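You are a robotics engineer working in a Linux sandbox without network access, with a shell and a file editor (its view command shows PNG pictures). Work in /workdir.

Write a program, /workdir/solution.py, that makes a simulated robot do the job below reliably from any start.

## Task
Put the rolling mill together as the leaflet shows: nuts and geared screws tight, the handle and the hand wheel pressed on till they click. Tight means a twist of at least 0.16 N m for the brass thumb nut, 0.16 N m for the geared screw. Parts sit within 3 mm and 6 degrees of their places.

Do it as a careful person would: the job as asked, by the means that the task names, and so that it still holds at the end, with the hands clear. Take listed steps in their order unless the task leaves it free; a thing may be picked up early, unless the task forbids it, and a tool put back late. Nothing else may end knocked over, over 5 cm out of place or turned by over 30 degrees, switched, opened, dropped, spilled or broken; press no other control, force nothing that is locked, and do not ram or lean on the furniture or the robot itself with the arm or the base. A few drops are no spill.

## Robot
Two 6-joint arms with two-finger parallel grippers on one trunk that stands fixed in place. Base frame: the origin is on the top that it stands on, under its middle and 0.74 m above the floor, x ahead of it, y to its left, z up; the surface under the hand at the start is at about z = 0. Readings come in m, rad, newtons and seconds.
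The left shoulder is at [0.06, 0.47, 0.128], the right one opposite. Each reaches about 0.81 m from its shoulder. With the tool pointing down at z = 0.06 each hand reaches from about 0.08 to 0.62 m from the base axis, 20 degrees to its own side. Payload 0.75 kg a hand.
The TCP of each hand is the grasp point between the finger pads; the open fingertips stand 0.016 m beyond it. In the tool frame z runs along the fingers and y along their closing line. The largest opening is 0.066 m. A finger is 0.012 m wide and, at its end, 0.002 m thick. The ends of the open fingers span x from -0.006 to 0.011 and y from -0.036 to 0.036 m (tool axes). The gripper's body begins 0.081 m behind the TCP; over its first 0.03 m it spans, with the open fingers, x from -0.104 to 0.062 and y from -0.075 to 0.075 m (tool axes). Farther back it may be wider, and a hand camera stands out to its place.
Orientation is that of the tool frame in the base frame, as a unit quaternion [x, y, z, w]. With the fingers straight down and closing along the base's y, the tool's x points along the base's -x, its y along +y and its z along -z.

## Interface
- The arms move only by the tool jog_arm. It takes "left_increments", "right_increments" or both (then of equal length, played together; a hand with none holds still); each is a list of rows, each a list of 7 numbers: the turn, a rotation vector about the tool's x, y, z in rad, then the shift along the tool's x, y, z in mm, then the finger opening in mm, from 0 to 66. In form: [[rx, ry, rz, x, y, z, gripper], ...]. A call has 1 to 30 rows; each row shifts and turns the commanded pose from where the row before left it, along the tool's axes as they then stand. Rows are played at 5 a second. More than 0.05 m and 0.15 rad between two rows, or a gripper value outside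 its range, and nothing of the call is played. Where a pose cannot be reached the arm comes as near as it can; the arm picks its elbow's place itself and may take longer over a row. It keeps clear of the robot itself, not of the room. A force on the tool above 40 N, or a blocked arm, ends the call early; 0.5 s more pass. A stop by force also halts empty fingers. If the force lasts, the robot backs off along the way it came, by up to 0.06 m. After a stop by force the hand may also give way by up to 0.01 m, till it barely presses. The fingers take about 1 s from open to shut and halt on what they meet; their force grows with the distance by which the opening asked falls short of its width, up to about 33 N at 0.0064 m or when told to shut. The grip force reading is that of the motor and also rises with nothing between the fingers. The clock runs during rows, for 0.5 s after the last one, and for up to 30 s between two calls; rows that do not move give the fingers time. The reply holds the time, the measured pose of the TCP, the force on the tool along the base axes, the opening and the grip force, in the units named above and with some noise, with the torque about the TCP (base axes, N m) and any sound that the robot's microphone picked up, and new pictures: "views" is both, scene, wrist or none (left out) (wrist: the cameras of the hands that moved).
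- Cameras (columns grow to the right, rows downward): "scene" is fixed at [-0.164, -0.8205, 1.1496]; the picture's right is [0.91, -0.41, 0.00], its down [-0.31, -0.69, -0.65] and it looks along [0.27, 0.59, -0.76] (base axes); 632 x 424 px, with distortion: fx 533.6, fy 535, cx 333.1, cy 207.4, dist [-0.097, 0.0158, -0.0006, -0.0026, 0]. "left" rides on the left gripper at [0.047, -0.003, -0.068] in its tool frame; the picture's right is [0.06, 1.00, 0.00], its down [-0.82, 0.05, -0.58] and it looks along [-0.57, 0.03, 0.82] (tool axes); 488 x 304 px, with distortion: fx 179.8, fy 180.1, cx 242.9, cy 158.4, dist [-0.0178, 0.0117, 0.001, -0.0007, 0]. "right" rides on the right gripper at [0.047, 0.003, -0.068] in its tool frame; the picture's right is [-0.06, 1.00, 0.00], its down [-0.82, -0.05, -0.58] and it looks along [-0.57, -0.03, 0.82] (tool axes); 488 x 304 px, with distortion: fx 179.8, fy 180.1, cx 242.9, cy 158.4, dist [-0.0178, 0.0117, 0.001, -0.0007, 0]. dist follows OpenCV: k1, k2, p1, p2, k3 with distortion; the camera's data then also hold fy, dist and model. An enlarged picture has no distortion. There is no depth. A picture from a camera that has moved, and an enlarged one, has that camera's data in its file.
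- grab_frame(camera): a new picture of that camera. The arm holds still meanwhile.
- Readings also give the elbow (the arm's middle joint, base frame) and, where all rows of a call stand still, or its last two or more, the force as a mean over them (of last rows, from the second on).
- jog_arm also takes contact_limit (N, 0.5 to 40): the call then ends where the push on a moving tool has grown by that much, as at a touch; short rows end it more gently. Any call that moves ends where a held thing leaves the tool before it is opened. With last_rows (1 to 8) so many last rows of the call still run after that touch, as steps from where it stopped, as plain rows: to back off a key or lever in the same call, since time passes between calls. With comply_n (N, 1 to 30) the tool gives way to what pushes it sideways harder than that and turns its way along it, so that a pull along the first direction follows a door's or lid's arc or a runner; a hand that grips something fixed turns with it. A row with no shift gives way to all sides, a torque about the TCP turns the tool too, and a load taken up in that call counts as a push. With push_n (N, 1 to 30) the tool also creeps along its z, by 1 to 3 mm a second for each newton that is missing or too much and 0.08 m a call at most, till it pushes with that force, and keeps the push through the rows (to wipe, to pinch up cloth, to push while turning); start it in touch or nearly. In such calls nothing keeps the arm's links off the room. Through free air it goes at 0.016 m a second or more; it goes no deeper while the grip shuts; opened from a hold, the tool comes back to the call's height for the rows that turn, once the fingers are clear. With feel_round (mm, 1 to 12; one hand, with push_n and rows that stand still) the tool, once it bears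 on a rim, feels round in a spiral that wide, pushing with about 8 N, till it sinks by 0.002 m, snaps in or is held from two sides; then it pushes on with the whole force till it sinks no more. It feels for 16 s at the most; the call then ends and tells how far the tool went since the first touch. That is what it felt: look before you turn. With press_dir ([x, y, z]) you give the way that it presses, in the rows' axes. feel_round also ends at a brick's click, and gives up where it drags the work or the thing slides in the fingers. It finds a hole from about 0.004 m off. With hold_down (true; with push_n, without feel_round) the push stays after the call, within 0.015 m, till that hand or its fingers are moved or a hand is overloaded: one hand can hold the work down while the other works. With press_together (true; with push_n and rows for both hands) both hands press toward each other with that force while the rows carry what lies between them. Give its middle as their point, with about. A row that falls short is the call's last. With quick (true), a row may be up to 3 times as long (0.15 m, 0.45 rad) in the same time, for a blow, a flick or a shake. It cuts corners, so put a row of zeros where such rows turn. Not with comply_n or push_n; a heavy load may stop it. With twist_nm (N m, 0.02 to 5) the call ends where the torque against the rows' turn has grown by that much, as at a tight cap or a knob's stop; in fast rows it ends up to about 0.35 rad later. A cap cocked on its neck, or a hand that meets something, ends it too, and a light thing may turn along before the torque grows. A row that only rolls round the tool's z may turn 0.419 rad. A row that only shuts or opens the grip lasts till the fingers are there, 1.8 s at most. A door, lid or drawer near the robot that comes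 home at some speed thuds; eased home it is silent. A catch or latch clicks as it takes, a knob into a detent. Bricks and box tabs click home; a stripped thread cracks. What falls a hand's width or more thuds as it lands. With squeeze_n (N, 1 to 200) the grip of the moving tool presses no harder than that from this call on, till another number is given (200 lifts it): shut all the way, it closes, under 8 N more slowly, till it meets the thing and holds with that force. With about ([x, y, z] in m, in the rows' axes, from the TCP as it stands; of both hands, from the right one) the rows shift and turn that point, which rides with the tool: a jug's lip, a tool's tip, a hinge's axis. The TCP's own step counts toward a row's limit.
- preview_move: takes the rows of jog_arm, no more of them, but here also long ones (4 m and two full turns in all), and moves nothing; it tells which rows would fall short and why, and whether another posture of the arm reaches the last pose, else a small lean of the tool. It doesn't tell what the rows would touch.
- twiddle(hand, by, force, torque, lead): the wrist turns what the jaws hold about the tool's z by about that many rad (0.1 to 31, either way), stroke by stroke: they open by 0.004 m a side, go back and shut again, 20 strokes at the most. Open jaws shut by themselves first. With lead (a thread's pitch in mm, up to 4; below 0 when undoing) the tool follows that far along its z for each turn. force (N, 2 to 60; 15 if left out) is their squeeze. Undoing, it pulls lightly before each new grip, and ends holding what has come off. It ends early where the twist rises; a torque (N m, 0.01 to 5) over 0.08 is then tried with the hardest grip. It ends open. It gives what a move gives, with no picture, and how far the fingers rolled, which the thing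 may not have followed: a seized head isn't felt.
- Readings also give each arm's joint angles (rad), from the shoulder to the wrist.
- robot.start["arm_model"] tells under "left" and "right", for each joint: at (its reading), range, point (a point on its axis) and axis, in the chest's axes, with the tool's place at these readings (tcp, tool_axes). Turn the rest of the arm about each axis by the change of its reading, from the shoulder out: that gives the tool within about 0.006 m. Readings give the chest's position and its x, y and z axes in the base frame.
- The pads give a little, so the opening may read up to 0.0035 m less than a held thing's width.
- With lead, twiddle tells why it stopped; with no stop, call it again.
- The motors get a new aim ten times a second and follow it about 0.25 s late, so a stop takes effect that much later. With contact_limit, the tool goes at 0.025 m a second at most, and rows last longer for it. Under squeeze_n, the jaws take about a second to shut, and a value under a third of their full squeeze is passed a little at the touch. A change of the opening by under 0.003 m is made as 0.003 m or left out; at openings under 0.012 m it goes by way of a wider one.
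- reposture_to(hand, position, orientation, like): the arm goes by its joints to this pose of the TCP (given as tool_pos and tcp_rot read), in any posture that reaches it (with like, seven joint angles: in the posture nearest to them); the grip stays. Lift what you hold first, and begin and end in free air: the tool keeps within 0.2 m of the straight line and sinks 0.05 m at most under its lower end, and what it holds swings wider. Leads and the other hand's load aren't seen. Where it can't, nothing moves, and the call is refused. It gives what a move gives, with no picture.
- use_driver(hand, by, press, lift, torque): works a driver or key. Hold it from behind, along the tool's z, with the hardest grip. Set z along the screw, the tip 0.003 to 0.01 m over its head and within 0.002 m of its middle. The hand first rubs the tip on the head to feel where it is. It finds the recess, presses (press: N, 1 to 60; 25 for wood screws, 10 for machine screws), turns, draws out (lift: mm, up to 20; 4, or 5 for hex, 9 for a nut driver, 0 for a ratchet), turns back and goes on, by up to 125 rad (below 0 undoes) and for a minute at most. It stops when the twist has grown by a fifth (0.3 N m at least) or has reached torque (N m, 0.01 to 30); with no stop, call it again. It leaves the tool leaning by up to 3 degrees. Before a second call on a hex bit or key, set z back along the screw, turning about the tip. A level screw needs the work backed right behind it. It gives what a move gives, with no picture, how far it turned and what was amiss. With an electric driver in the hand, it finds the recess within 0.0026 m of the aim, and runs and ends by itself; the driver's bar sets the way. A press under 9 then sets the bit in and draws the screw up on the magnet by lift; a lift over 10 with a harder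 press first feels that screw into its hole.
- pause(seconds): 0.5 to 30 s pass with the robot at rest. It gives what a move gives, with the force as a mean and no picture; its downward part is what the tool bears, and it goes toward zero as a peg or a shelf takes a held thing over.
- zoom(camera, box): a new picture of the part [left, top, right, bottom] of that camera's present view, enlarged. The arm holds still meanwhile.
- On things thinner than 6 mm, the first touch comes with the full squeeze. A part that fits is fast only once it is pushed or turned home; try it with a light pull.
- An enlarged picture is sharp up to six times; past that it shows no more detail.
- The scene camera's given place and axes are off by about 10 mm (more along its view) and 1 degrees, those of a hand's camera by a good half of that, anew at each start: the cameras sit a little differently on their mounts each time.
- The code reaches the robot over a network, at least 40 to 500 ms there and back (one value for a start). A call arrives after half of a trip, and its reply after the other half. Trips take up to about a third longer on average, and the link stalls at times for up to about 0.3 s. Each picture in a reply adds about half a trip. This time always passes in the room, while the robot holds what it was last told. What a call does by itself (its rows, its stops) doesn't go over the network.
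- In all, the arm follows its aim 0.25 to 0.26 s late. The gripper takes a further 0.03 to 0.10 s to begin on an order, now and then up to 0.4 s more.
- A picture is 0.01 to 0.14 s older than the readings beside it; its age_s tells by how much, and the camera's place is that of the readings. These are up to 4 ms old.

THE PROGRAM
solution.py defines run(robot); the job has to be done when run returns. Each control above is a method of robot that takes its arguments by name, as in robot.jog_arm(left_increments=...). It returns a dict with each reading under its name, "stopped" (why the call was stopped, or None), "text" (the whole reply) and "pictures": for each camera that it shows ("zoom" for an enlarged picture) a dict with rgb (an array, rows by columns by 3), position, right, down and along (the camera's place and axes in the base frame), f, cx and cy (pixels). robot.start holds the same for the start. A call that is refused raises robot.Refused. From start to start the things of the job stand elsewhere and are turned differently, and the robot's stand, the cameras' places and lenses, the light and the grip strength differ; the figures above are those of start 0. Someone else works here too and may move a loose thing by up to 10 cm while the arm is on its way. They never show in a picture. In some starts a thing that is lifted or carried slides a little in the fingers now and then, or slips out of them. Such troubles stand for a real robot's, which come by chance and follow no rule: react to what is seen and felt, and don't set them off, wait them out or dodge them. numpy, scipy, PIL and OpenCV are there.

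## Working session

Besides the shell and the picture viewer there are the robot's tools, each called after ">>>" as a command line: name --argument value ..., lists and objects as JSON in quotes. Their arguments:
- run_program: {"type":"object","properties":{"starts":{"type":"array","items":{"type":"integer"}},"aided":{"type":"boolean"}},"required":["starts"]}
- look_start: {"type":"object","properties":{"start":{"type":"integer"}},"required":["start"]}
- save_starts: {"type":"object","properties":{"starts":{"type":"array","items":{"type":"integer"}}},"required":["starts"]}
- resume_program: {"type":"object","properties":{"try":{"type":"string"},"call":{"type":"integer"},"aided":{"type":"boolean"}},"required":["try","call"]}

Start 0 reads:
time: 0.0
left_tool_pos: [0.3118, 0.1651, 0.2394]
left_tcp_rot: [0.002, 1.0, 0.006, -0.005]
left_ft_force: [-0.3, -0.3, 0.6]
left_wrist_torque: [-0.01, -0.01, 0.03]
left_grip_width: 0.0659
left_finger_force: 0.1
left_joint angles: [0.881, 0.136, 0.0, 1.363, 0.0, 1.66, 0.876]
left_elbow: [0.1231, 0.3931, 0.417]
right_tool_pos: [0.3325, -0.1179, 0.2385]
right_tcp_rot: [-0.002, 1.0, -0.007, -0.004]
right_ft_force: [0.8, -0.1, 0.1]
right_wrist_torque: [-0.01, 0.03, 0.01]
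right_grip_width: 0.0659
right_finger_force: 0.0
right_joint angles: [0.913, 0.323, 0.0, 1.1, -0.002, 1.735, 0.908]
right_elbow: [0.153, -0.3501, 0.3939]
chest position: [0.0001, 0.0, 0.1279]
chest axes: [[1.0, 0.0004, 0.0], [-0.0004, 1.0, 0.0], [0.0, 0.0, 1.0]]
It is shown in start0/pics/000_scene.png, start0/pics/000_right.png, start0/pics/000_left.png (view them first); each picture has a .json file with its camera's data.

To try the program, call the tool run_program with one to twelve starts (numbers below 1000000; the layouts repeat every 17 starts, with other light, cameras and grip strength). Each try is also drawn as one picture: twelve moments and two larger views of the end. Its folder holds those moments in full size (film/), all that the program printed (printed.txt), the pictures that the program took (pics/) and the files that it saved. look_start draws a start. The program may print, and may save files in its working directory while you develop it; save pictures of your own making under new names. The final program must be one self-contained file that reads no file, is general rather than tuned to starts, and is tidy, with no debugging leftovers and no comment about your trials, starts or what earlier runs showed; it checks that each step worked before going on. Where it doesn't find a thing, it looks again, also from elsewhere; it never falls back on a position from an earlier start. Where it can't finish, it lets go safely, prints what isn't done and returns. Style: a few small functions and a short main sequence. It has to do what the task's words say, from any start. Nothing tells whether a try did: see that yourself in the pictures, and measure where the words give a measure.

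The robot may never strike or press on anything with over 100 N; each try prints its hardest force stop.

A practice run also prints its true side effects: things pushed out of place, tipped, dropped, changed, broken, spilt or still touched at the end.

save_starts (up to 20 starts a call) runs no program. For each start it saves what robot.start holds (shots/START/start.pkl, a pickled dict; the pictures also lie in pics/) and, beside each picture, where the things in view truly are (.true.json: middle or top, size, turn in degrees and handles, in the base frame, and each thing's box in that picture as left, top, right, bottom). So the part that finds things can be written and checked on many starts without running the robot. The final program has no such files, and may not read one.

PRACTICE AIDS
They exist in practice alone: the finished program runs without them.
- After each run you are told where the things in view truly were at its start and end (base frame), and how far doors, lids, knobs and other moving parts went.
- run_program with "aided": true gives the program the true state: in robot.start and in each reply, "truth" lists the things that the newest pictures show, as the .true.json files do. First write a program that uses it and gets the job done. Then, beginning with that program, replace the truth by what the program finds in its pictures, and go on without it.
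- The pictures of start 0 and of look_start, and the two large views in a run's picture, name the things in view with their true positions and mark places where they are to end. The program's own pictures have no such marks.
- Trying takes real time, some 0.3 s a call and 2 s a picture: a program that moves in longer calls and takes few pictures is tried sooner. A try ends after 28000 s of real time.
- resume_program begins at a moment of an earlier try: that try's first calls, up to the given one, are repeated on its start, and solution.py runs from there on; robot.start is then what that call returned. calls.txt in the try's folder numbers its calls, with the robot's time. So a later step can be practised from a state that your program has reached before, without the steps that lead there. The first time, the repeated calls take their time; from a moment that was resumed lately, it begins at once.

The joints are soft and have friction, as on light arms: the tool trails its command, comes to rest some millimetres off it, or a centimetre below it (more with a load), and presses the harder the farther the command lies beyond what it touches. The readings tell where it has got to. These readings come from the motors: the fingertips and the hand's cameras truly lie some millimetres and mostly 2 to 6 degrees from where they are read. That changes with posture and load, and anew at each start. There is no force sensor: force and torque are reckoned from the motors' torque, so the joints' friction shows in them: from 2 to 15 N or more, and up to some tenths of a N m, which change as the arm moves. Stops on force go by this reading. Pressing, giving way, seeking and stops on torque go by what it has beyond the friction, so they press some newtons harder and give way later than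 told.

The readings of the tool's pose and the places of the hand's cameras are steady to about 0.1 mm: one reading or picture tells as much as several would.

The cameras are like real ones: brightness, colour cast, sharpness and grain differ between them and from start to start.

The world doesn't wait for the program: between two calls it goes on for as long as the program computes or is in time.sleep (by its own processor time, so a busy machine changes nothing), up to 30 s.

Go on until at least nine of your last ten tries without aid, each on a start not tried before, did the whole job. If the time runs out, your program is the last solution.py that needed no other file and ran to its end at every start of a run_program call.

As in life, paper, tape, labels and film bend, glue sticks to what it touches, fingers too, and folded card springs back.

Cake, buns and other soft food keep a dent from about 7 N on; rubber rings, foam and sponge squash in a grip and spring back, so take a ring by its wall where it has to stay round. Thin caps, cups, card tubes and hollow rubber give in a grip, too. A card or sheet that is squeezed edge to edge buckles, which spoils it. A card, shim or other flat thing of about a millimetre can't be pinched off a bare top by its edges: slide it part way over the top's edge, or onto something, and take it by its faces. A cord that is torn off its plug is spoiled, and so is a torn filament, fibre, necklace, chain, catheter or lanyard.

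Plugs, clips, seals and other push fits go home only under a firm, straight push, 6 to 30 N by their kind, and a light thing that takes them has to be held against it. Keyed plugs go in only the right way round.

```bash
cd /workdir; ls -laR . | head -60; cat start0/pics/*.json; nproc; free -g; python3 -c "import numpy, scipy, cv2, PIL; print(numpy.__version__, scipy.__version__, cv2.__version__, PIL.__version__)"; python3 --version
```

```text
.:
total 16
drwxr-xr-x  4 agent agent 4096 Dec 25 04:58 .
drwxr-xr-x 22 root  root  4096 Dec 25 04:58 ..
drwxr-xr-x  2 agent agent 4096 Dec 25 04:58 pics
drwxr-xr-x  3 agent agent 4096 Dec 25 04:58 start0

./pics:
total 8
drwxr-xr-x 2 agent agent 4096 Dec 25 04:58 .
drwxr-xr-x 4 agent agent 4096 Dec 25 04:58 ..

./start0:
total 12
drwxr-xr-x 3 agent agent 4096 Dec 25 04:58 .
drwxr-xr-x 4 agent agent 4096 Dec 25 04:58 ..
drwxr-xr-x 2 agent agent 4096 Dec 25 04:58 pics

./start0/pics:
total 880
drwxr-xr-x 2 agent agent   4096 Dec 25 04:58 .
drwxr-xr-x 3 agent agent   4096 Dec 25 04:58 ..
-rw-r--r-- 1 agent agent    276 Jan  1  1970 000_left.json
-rw-r--r-- 1 agent agent 250932 Jan  1  1970 000_left.png
-rw-r--r-- 1 agent agent    278 Jan  1  1970 000_right.json
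-rw-r--r-- 1 agent agent 246758 Jan  1  1970 000_right.png
-rw-r--r-- 1 agent agent    277 Jan  1  1970 000_scene.json
-rw-r--r-- 1 agent agent 374667 Jan  1  1970 000_scene.png
{"position": [0.2647, 0.1602, 0.3076], "right": [-0.0559, 0.9984, 0.0118], "down": [0.8223, 0.0393, 0.5678], "along": [0.5663, 0.0415, -0.8232], "f": 179.8, "cx": 242.9, "cy": 158.4, "fy": 180.1, "dist": [-0.0178, 0.0117, 0.001, -0.0007, 0], "model": "radial", "age_s": 0.043}{"position": [0.2872, -0.1126, 0.3072], "right": [0.0552, 0.9983, -0.0157], "down": [0.821, -0.0364, 0.5697], "along": [0.5681, -0.0443, -0.8217], "f": 179.8, "cx": 242.9, "cy": 158.4, "fy": 180.1, "dist": [-0.0178, 0.0117, 0.001, -0.0007, 0], "model": "radial", "age_s": 0.038}{"position": [-0.164, -0.8205, 1.1496], "right": [0.9109, -0.4127, 0.0], "down": [-0.313, -0.6909, -0.6516], "along": [0.2689, 0.5935, -0.7586], "f": 533.6, "cx": 333.1, "cy": 207.4, "fy": 535.0, "dist": [-0.097, 0.0158, -0.0006, -0.0026, 0], "model": "radial", "age_s": 0.086}2
               total        used        free      shared  buff/cache   available
Mem:               3           0           3           0           0           3
Swap:              0           0           0
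2.3.5 1.16.1 4.12.0 12.3.0
Python 3.13.15
```

View /workdir/start0/pics/000_scene.png

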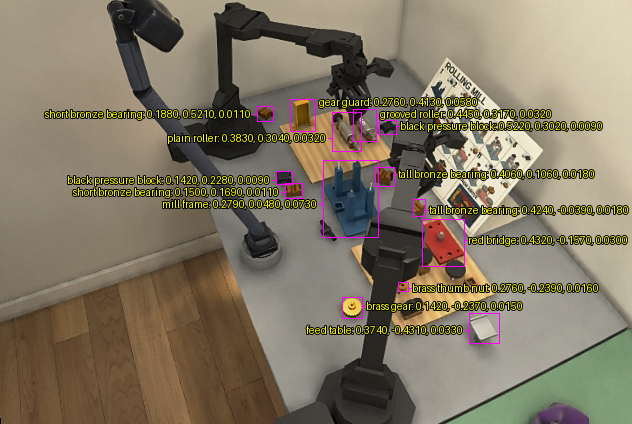

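View /workdir/start0/pics/000_right.png

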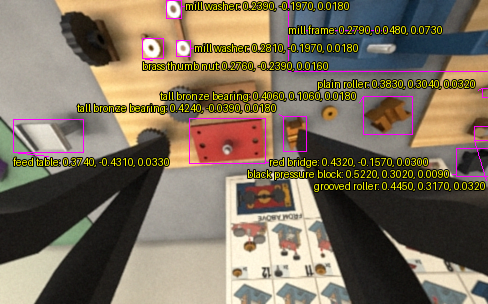

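View /workdir/start0/pics/000_left.png

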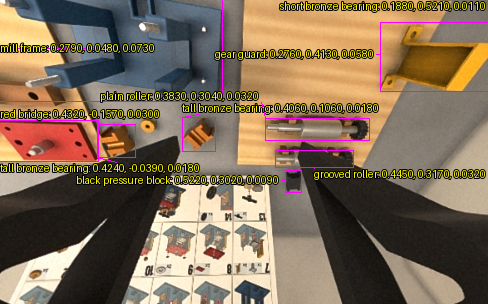

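>>> save_starts --starts '[0,1,2,3,4,5,6,7,8,9,10,11,12,13,14,15,16]'

```text
shots/0: start.pkl, pics/000_scene.true.json, pics/000_right.true.json, pics/000_left.true.json
shots/1: start.pkl, pics/000_scene.true.json, pics/000_right.true.json, pics/000_left.true.json
shots/2: start.pkl, pics/000_scene.true.json, pics/000_right.true.json, pics/000_left.true.json
shots/3: start.pkl, pics/000_scene.true.json, pics/000_right.true.json, pics/000_left.true.json
shots/4: start.pkl, pics/000_scene.true.json, pics/000_right.true.json, pics/000_left.true.json
shots/5: start.pkl, pics/000_scene.true.json, pics/000_right.true.json, pics/000_left.true.json
shots/6: start.pkl, pics/000_scene.true.json, pics/000_right.true.json, pics/000_left.true.json
shots/7: start.pkl, pics/000_scene.true.json, pics/000_right.true.json, pics/000_left.true.json
shots/8: start.pkl, pics/000_scene.true.json, pics/000_right.true.json, pics/000_left.true.json
shots/9: start.pkl, pics/000_scene.true.json, pics/000_right.true.json, pics/000_left.true.json
shots/10: start.pkl, pics/000_scene.true.json, pics/000_right.true.json, pics/000_left.true.json
shots/11: start.pkl, pics/000_scene.true.json, pics/000_right.true.json, pics/000_left.true.json
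shots/12: start.pkl, pics/000_scene.true.json, pics/000_right.true.json, pics/000_left.true.json
shots/13: start.pkl, pics/000_scene.true.json, pics/000_right.true.json, pics/000_left.true.json
shots/14: start.pkl, pics/000_scene.true.json, pics/000_right.true.json, pics/000_left.true.json
shots/15: start.pkl, pics/000_scene.true.json, pics/000_right.true.json, pics/000_left.true.json
shots/16: start.pkl, pics/000_scene.true.json, pics/000_right.true.json, pics/000_left.true.json
```

```bash
cd /workdir; ls -R shots | head -30; cat shots/0/pics/*scene*.true.json; python3 -c "
import pickle
s=pickle.load(open('shots/0/start.pkl','rb'))
for k,v in s.items():
    if k=='pictures':
        for c,p in v.items(): print(c,{a:(b.shape if a=='rgb' else b) for a,b in p.items()})
    else: print(k,v)
"
```

```text
shots:
0
1
10
11
12
13
14
15
16
2
3
4
5
6
7
8
9

shots/0:
pics
start.pkl

shots/0/pics:
000_left.json
000_left.png
000_left.true.json
000_right.json
000_right.png
000_right.true.json
{"time_s": 0.0, "things": [{"name": "mill frame", "centre": [0.279, 0.048, 0.073], "size": [0.19, 0.11, 0.146], "yaw": -95.0, "tilt": 0, "foot_top_z": [0.0, 0.146], "box": [323, 160, 378, 237]}, {"name": "short bronze bearing", "centre": [0.15, 0.169, 0.011], "size": [0.029, 0.044, 0.022], "yaw": 75.0, "tilt": 0, "foot_top_z": [0.0, 0.022], "box": [285, 183, 302, 198]}, {"name": "tall bronze bearing", "centre": [0.424, -0.039, 0.018], "size": [0.029, 0.044, 0.035], "yaw": -80.0, "tilt": 0, "foot_top_z": [0.0, 0.035], "box": [413, 199, 425, 216]}, {"name": "black pressure block", "centre": [0.142, 0.228, 0.009], "size": [0.029, 0.044, 0.018], "yaw": -108.0, "tilt": 0, "foot_top_z": [0.0, 0.018], "box": [276, 171, 292, 184]}, {"name": "short bronze bearing", "centre": [0.188, 0.521, 0.011], "size":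 [0.029, 0.044, 0.022], "yaw": 25.0, "tilt": 0, "foot_top_z": [0.0, 0.022], "box": [257, 106, 273, 121]}, {"name": "tall bronze bearing", "centre": [0.406, 0.106, 0.018], "size": [0.029, 0.044, 0.035], "yaw": 41.0, "tilt": 0, "foot_top_z": [0.0, 0.035], "box": [375, 167, 394, 186]}, {"name": "black pressure block", "centre": [0.522, 0.302, 0.009], "size": [0.029, 0.044, 0.018], "yaw": 99.0, "tilt": 0, "foot_top_z": [0.0, 0.018], "box": [379, 120, 396, 134]}, {"name": "plain roller", "centre": [0.383, 0.304, 0.032], "size": [0.032, 0.032, 0.167], "yaw": -180.0, "tilt": 90, "foot_top_z": [0.015, 0.049], "box": [332, 112, 361, 151]}, {"name": "grooved roller", "centre": [0.445, 0.317, 0.032], "size": [0.032, 0.032, 0.141], "yaw": -180.0, "tilt": 90, "foot_top_z": [0.015, 0.049], "box": [353, 109, 376, 141]}, {"name": "gear guard", "centre": [0.276, 0.413, 0.058], "size": [0.019, 0.08, 0.097], "yaw": -90.0, "tilt": 0, "foot_top_z": [0.009, 0.106], "box": [290, 99, 315, 131]}, {"name": "feed table", "centre": [0.374, -0.431, 0.033], "size": [0.054, 0.044, 0.066], "yaw": -95.0, "tilt": 0, "foot_top_z": [0.0, 0.066], "box": [469, 313, 499, 343]}, {"name": "red bridge", "centre": [0.432, -0.157, 0.03], "size": [0.124, 0.074, 0.042], "yaw": -90.0, "tilt": 0, "foot_top_z": [0.009, 0.051], "box": [422, 219, 464, 266]}, {"name": "mill washer", "centre": [0.281, -0.197, 0.018], "size": [0.018, 0.017, 0.002], "yaw": -90.0, "tilt": 0, "foot_top_z": [0.017, 0.019]}, {"name": "mill washer", "centre": [0.239, -0.197, 0.018], "size": [0.018, 0.017, 0.002], "yaw": -90.0, "tilt": 0, "foot_top_z": [0.017, 0.019]}, {"name": "brass gear", "centre": [0.142, -0.237, 0.015], "size": [0.047, 0.047, 0.03], "yaw": 160.0, "tilt": 0, "foot_top_z": [0.0, 0.03], "box": [342, 297, 362, 318]}, {"name": "brass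 thumb nut", "centre": [0.276, -0.239, 0.016], "size": [0.023, 0.022, 0.014], "yaw": -83.0, "tilt": 0, "foot_top_z": [0.009, 0.023], "box": [398, 282, 408, 291]}]}stopped None
text time: 0.0
left_tool_pos: [0.3118, 0.1651, 0.2394]
left_tcp_rot: [0.002, 1.0, 0.006, -0.005]
left_ft_force: [-0.3, -0.3, 0.6]
left_wrist_torque: [-0.01, -0.01, 0.03]
left_grip_width: 0.0659
left_finger_force: 0.1
left_joint angles: [0.881, 0.136, 0.0, 1.363, 0.0, 1.66, 0.876]
left_elbow: [0.1231, 0.3931, 0.417]
right_tool_pos: [0.3325, -0.1179, 0.2385]
right_tcp_rot: [-0.002, 1.0, -0.007, -0.004]
right_ft_force: [0.8, -0.1, 0.1]
right_wrist_torque: [-0.01, 0.03, 0.01]
right_grip_width: 0.0659
right_finger_force: 0.0
right_joint angles: [0.913, 0.323, 0.0, 1.1, -0.002, 1.735, 0.908]
right_elbow: [0.153, -0.3501, 0.3939]
chest position: [0.0001, 0.0, 0.1279]
chest axes: [[1.0, 0.0004, 0.0], [-0.0004, 1.0, 0.0], [0.0, 0.0, 1.0]]
time 0.0
left_tool_pos [0.3118, 0.1651, 0.2394]
left_tcp_rot [0.002, 1.0, 0.006, -0.005]
left_ft_force [-0.3, -0.3, 0.6]
left_wrist_torque [-0.01, -0.01, 0.03]
left_grip_width 0.0659
left_finger_force 0.1
left_joint angles [0.881, 0.136, 0.0, 1.363, 0.0, 1.66, 0.876]
left_elbow [0.1231, 0.3931, 0.417]
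right_tool_pos [0.3325, -0.1179, 0.2385]
right_tcp_rot [-0.002, 1.0, -0.007, -0.004]
right_ft_force [0.8, -0.1, 0.1]
right_wrist_torque [-0.01, 0.03, 0.01]
right_grip_width 0.0659
right_finger_force 0.0
right_joint angles [0.913, 0.323, 0.0, 1.1, -0.002, 1.735, 0.908]
right_elbow [0.153, -0.3501, 0.3939]
chest position [0.0001, 0.0, 0.1279]
chest axes [[1.0, 0.0004, 0.0], [-0.0004, 1.0, 0.0], [0.0, 0.0, 1.0]]
scene {'position': array([-0.164 , -0.8205,  1.1496]), 'right': array([ 0.9109, -0.4127,  0.    ]), 'down': array([-0.313 , -0.6909, -0.6516]), 'along': array([ 0.2689,  0.5935, -0.7586]), 'f': 533.6, 'cx': 333.1, 'cy': 207.4, 'fy': 535.0, 'dist': array([-0.097 ,  0.0158, -0.0006, -0.0026,  0.    ]), 'model': 'radial', 'age_s': 0.086, 'rgb': (424, 632, 3)}
right {'position': array([ 0.2872, -0.1126,  0.3072]), 'right': array([ 0.0552,  0.9983, -0.0157]), 'down': array([ 0.821 , -0.0364,  0.5697]), 'along': array([ 0.5681, -0.0443, -0.8217]), 'f': 179.8, 'cx': 242.9, 'cy': 158.4, 'fy': 180.1, 'dist': array([-0.0178,  0.0117,  0.001 , -0.0007,  0.    ]), 'model': 'radial', 'age_s': 0.038, 'rgb': (304, 488, 3)}
left {'position': array([0.2647, 0.1602, 0.3076]), 'right': array([-0.0559,  0.9984,  0.0118]), 'down': array([0.8223, 0.0393, 0.5678]), 'along': array([ 0.5663,  0.0415, -0.8232]), 'f': 179.8, 'cx': 242.9, 'cy': 158.4, 'fy': 180.1, 'dist': array([-0.0178,  0.0117,  0.001 , -0.0007,  0.    ]), 'model': 'radial', 'age_s': 0.043, 'rgb': (304, 488, 3)}
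arm_model {'left': {'at': [0.88069, 0.13526, 0.0, 1.3631, 0.00017, 1.65981, 0.87528], 'range': [[-3.05433, 3.05433], [-1.81514, 1.22173], [0.0, 0.0], [0.03491, 3.10669], [-3.05433, 3.05433], [-1.8326, 2.19911], [-3.05433, 3.05433]], 'point': [[0.06, 0.47, -0.048], [0.06, 0.47, 0.0], [0.06, 0.47, 0.0], [0.1233, 0.3933, 0.2893], [0.2503, 0.2394, 0.3037], [0.3138, 0.1625, 0.3109], [0.3127, 0.1639, 0.2062]], 'axis': [[0.0, 0.0, -1.0], [0.7712, 0.6366, 0.0], [0.0, 0.0, 0.0], [0.7712, 0.6366, 0.0], [-0.6349, 0.7692, -0.0723], [0.7712, 0.6366, -0.0002], [0.0108, -0.0127, 0.9999]], 'slides': [False, False, False, False, False, False, False], 'tcp': [0.3117, 0.1651, 0.1112], 'tool_axes': [[-0.9999, 0.0045, 0.01], [0.0047, 0.9999, 0.0127], [-0.01, 0.0127, -0.9999]]}, 'right': {'at': [0.91263, 0.32201, 0.0, 1.10026, -0.00157, 1.73521, 0.90809], 'range': [[-3.05433, 3.05433], [-1.81514, 1.22173], [0.0, 0.0], [0.03491, 3.10669], [-3.05433, 3.05433], [-1.8326, 2.19911], [-3.05433, 3.05433]], 'point': [[0.06, -0.47, -0.048], [0.06, -0.47, 0.0], [0.06, -0.47, 0.0], [0.1526, -0.3502, 0.2658], [0.2736, -0.1937, 0.2953], [0.3341, -0.1154, 0.3101], [0.3332, -0.1169, 0.2054]], 'axis': [[0.0, 0.0, 1.0], [-0.7911, 0.6116, 0.0], [0.0, 0.0, 0.0], [-0.7911, 0.6116, 0.0], [0.6049, 0.7824, 0.148], [-0.791, 0.6118, -0.0015], [-0.0086, -0.0136, -0.9999]], 'slides': [False, False, False, False, False, False, False], 'tcp': [0.3325, -0.1182, 0.1104], 'tool_axes': [[-1.0, -0.0035, 0.0079], [-0.0036, 0.9999, -0.0135], [-0.0078, -0.0136, -0.9999]]}}
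```

```bash
cd /workdir; cat > solution.py <<'EOF'
import numpy as np
from PIL import Image
def run(robot):
    print([m for m in dir(robot) if not m.startswith('_')])
    r = robot.zoom(camera='scene', box=[415,55,550,215])
    print(r.keys()); print(r['text'])
    print({a:(b.shape if a=='rgb' else b) for a,b in r['pictures']['zoom'].items()})
    # move right arm away
    robot.jog_arm(right_increments=[[0,0,0,20,-30,0,66]]*8, left_increments=[[0,0,0,20,30,0,66]]*8, views='scene')
    for b in ([415,55,550,235],[425,55,530,126],[425,100,545,180],[430,150,535,221],[430,170,535,241]):
        r = robot.zoom(camera='scene', box=b)
    for b in ([270,90,410,190],[300,150,440,250],[330,210,510,340]):
        r = robot.zoom(camera='scene', box=b)
EOF
python3 - <<'EOF'
from PIL import Image
ims=[Image.open(f'/workdir/shots/{i}/pics/000_scene.png') for i in range(17)]
import pickle
W=Image.new('RGB',(3*632,3*424))
for i in range(9):
    s=pickle.load(open(f'/workdir/shots/{i}/start.pkl','rb'))
    W.paste(Image.fromarray(s['scene']['rgb']),((i%3)*632,(i//3)*424))
W.save('/workdir/pics/m0.png')
EOF
```

```text
Traceback (most recent call last):
  File "<stdin>", line 7, in <module>
KeyError: 'scene'
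```

>>> run_program --starts '[0]' --aided true

```text
start 0: the program ran to its end; ended at 8 s after 10 calls; force stops 0; side effects: none; picture: runs/002_start0/film.png
truly, at the start (base frame, m): mill frame middle [0.279, 0.048, 0.073], turned -95.0 degrees; short bronze bearing middle [0.15, 0.169, 0.011], turned 75.0 degrees; tall bronze bearing middle [0.424, -0.039, 0.018], turned -80.0 degrees; black pressure block middle [0.142, 0.228, 0.009], turned -108.0 degrees; short bronze bearing middle [0.188, 0.521, 0.011], turned 25.0 degrees; tall bronze bearing middle [0.406, 0.106, 0.018], turned 41.0 degrees; black pressure block middle [0.522, 0.302, 0.009], turned 99.0 degrees; plain roller middle [0.383, 0.304, 0.032], turned -180.0 degrees; grooved roller middle [0.445, 0.317, 0.032], turned -180.0 degrees; gear guard middle [0.276, 0.413, 0.058], turned -90.0 degrees; feed table middle [0.374, -0.431, 0.033], turned -95.0 degrees; red bridge middle [0.432, -0.157, 0.03], turned -90.0 degrees; mill washer middle [0.281, -0.197, 0.018], turned -90.0 degrees; mill washer middle [0.239, -0.197, 0.018], turned -90.0 degrees; brass gear middle [0.142, -0.237, 0.015], turned 160.0 degrees; brass thumb nut middle [0.276, -0.239, 0.016], turned -83.0 degrees
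truly, at the end (base frame, m): mill frame middle [0.279, 0.048, 0.073], turned -95.0 degrees; short bronze bearing middle [0.15, 0.169, 0.011], turned 75.0 degrees; tall bronze bearing middle [0.424, -0.039, 0.018], turned -80.0 degrees; black pressure block middle [0.142, 0.228, 0.009], turned -108.0 degrees; short bronze bearing middle [0.188, 0.521, 0.011], turned 25.0 degrees; tall bronze bearing middle [0.406, 0.106, 0.018], turned 41.0 degrees; black pressure block middle [0.522, 0.302, 0.009], turned 99.0 degrees; plain roller middle [0.383, 0.304, 0.032], turned -180.0 degrees; grooved roller middle [0.445, 0.317, 0.032], turned -180.0 degrees; gear guard middle [0.276, 0.413, 0.058], turned -90.0 degrees; feed table middle [0.374, -0.431, 0.033], turned -95.0 degrees; red bridge middle [0.432, -0.157, 0.03], turned -90.0 degrees; mill washer middle [0.281, -0.197, 0.018], turned -90.0 degrees; mill washer middle [0.239, -0.197, 0.018], turned -90.0 degrees; brass gear middle [0.142, -0.237, 0.015], turned 160.0 degrees; brass thumb nut middle [0.276, -0.239, 0.016], turned -83.0 degrees
['Refused', 'start']
dict_keys(['stopped', 'text', '2.57 times; it has an f, cx and cy of its own', 'truth', 'pictures'])
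2.57 times; it has an f, cx and cy of its own
{'position': array([-0.164 , -0.8205,  1.1496]), 'right': array([ 0.9109, -0.4127,  0.    ]), 'down': array([-0.313 , -0.6909, -0.6516]), 'along': array([ 0.2689,  0.5935, -0.7586]), 'f': 1372.9, 'cx': -76.8, 'cy': 401.3, 'age_s': 0.095, 'rgb': (421, 632, 3)}
```

View /workdir/pics/m0.png

```text
The path /workdir/pics/m0.png does not exist. Please provide a valid path.
```

```bash
cd /workdir; ls -R runs/002_start0; cat runs/002_start0/calls.txt; python3 - <<'EOF'
from PIL import Image
import pickle
W=Image.new('RGB',(3*632,3*424))
for i in range(9):
    s=pickle.load(open(f'/workdir/shots/{i}/start.pkl','rb'))
    W.paste(Image.fromarray(s['pictures']['scene']['rgb']),((i%3)*632,(i//3)*424))
W.save('/workdir/pics/m0.png')
EOF
```

```text
runs/002_start0:
calls.txt
film
film.png
pics
printed.txt
solution.py

runs/002_start0/film:
00_0s.png
01_0s.png
02_0s.png
03_3s.png
04_3s.png
05_3s.png
06_3s.png
07_3s.png
08_3s.png
09_8s.png
10_8s.png
11_8s.png

runs/002_start0/pics:
000_left.json
000_left.png
000_right.json
000_right.png
000_scene.json
000_scene.png
001_zoom.json
001_zoom.png
002_scene.json
002_scene.png
003_zoom.json
003_zoom.png
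004_zoom.json
004_zoom.png
005_zoom.json
005_zoom.png
006_zoom.json
006_zoom.png
007_zoom.json
007_zoom.png
008_zoom.json
008_zoom.png
009_zoom.json
009_zoom.png
010_zoom.json
010_zoom.png
1 0.2 s zoom
2 2.9 s jog_arm
3 3.4 s zoom
4 4.0 s zoom
5 4.5 s zoom
6 5.0 s zoom
7 5.6 s zoom
8 6.1 s zoom
9 6.7 s zoom
10 7.2 s zoom
```

View /workdir/pics/m0.png

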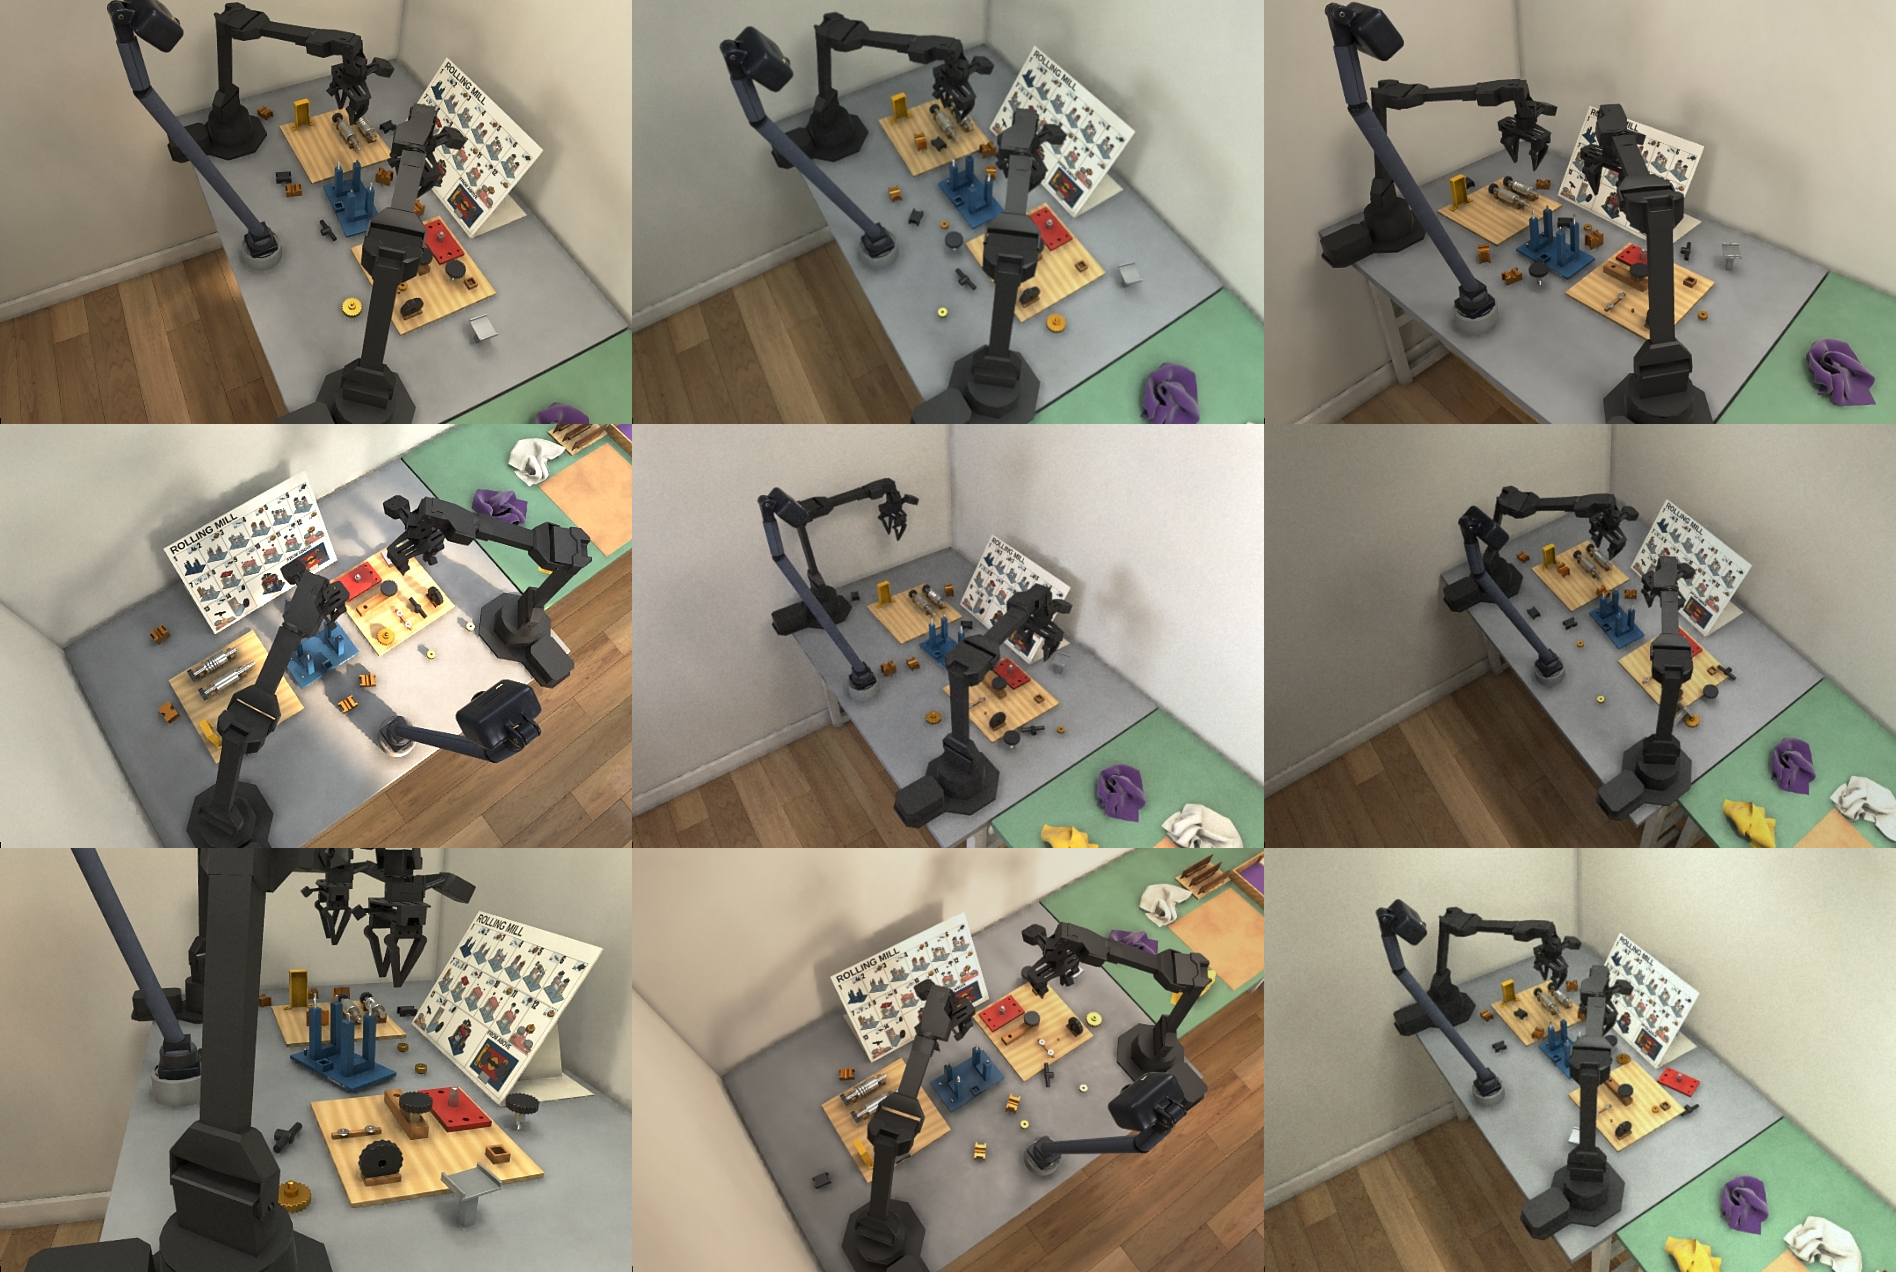

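View /workdir/runs/002_start0/film.png

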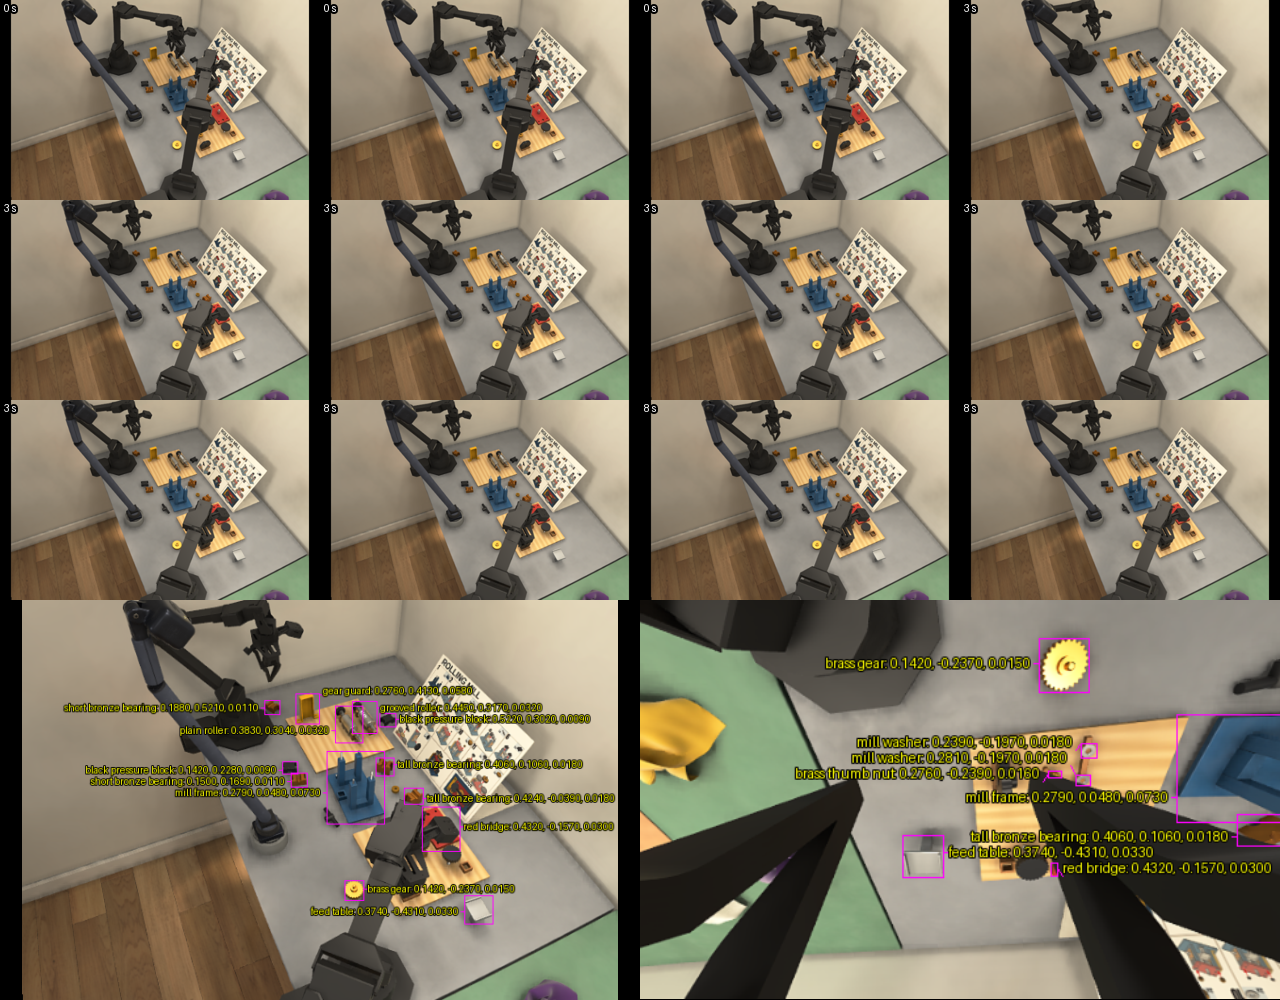

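```bash
cd /workdir; cat > montage.py <<'EOF'
import sys
from PIL import Image, ImageDraw
def montage(files,out,cols=2,scale=1.0):
    ims=[Image.open(f).convert('RGB') for f in files]
    ims=[i.resize((int(i.width*scale),int(i.height*scale)),Image.LANCZOS) for i in ims]
    w=max(i.width for i in ims);h=max(i.height for i in ims)
    rows=(len(ims)+cols-1)//cols
    W=Image.new('RGB',(cols*w,rows*h))
    for k,i in enumerate(ims):
        d=ImageDraw.Draw(i); d.text((3,3),files[k].split('/')[-1],fill=(255,0,255))
        W.paste(i,((k%cols)*w,(k//cols)*h))
    W.save(out)
if __name__=='__main__':
    montage(sys.argv[4:],sys.argv[1],int(sys.argv[2]),float(sys.argv[3]))
EOF
python3 montage.py pics/m1.png 2 1.4 runs/002_start0/pics/00[4-7]_zoom.png;  python3 montage.py pics/m2.png 2 1.2 runs/002_start0/pics/00[389]_zoom.png runs/002_start0/pics/010_zoom.png
```

```text
(no output)
```

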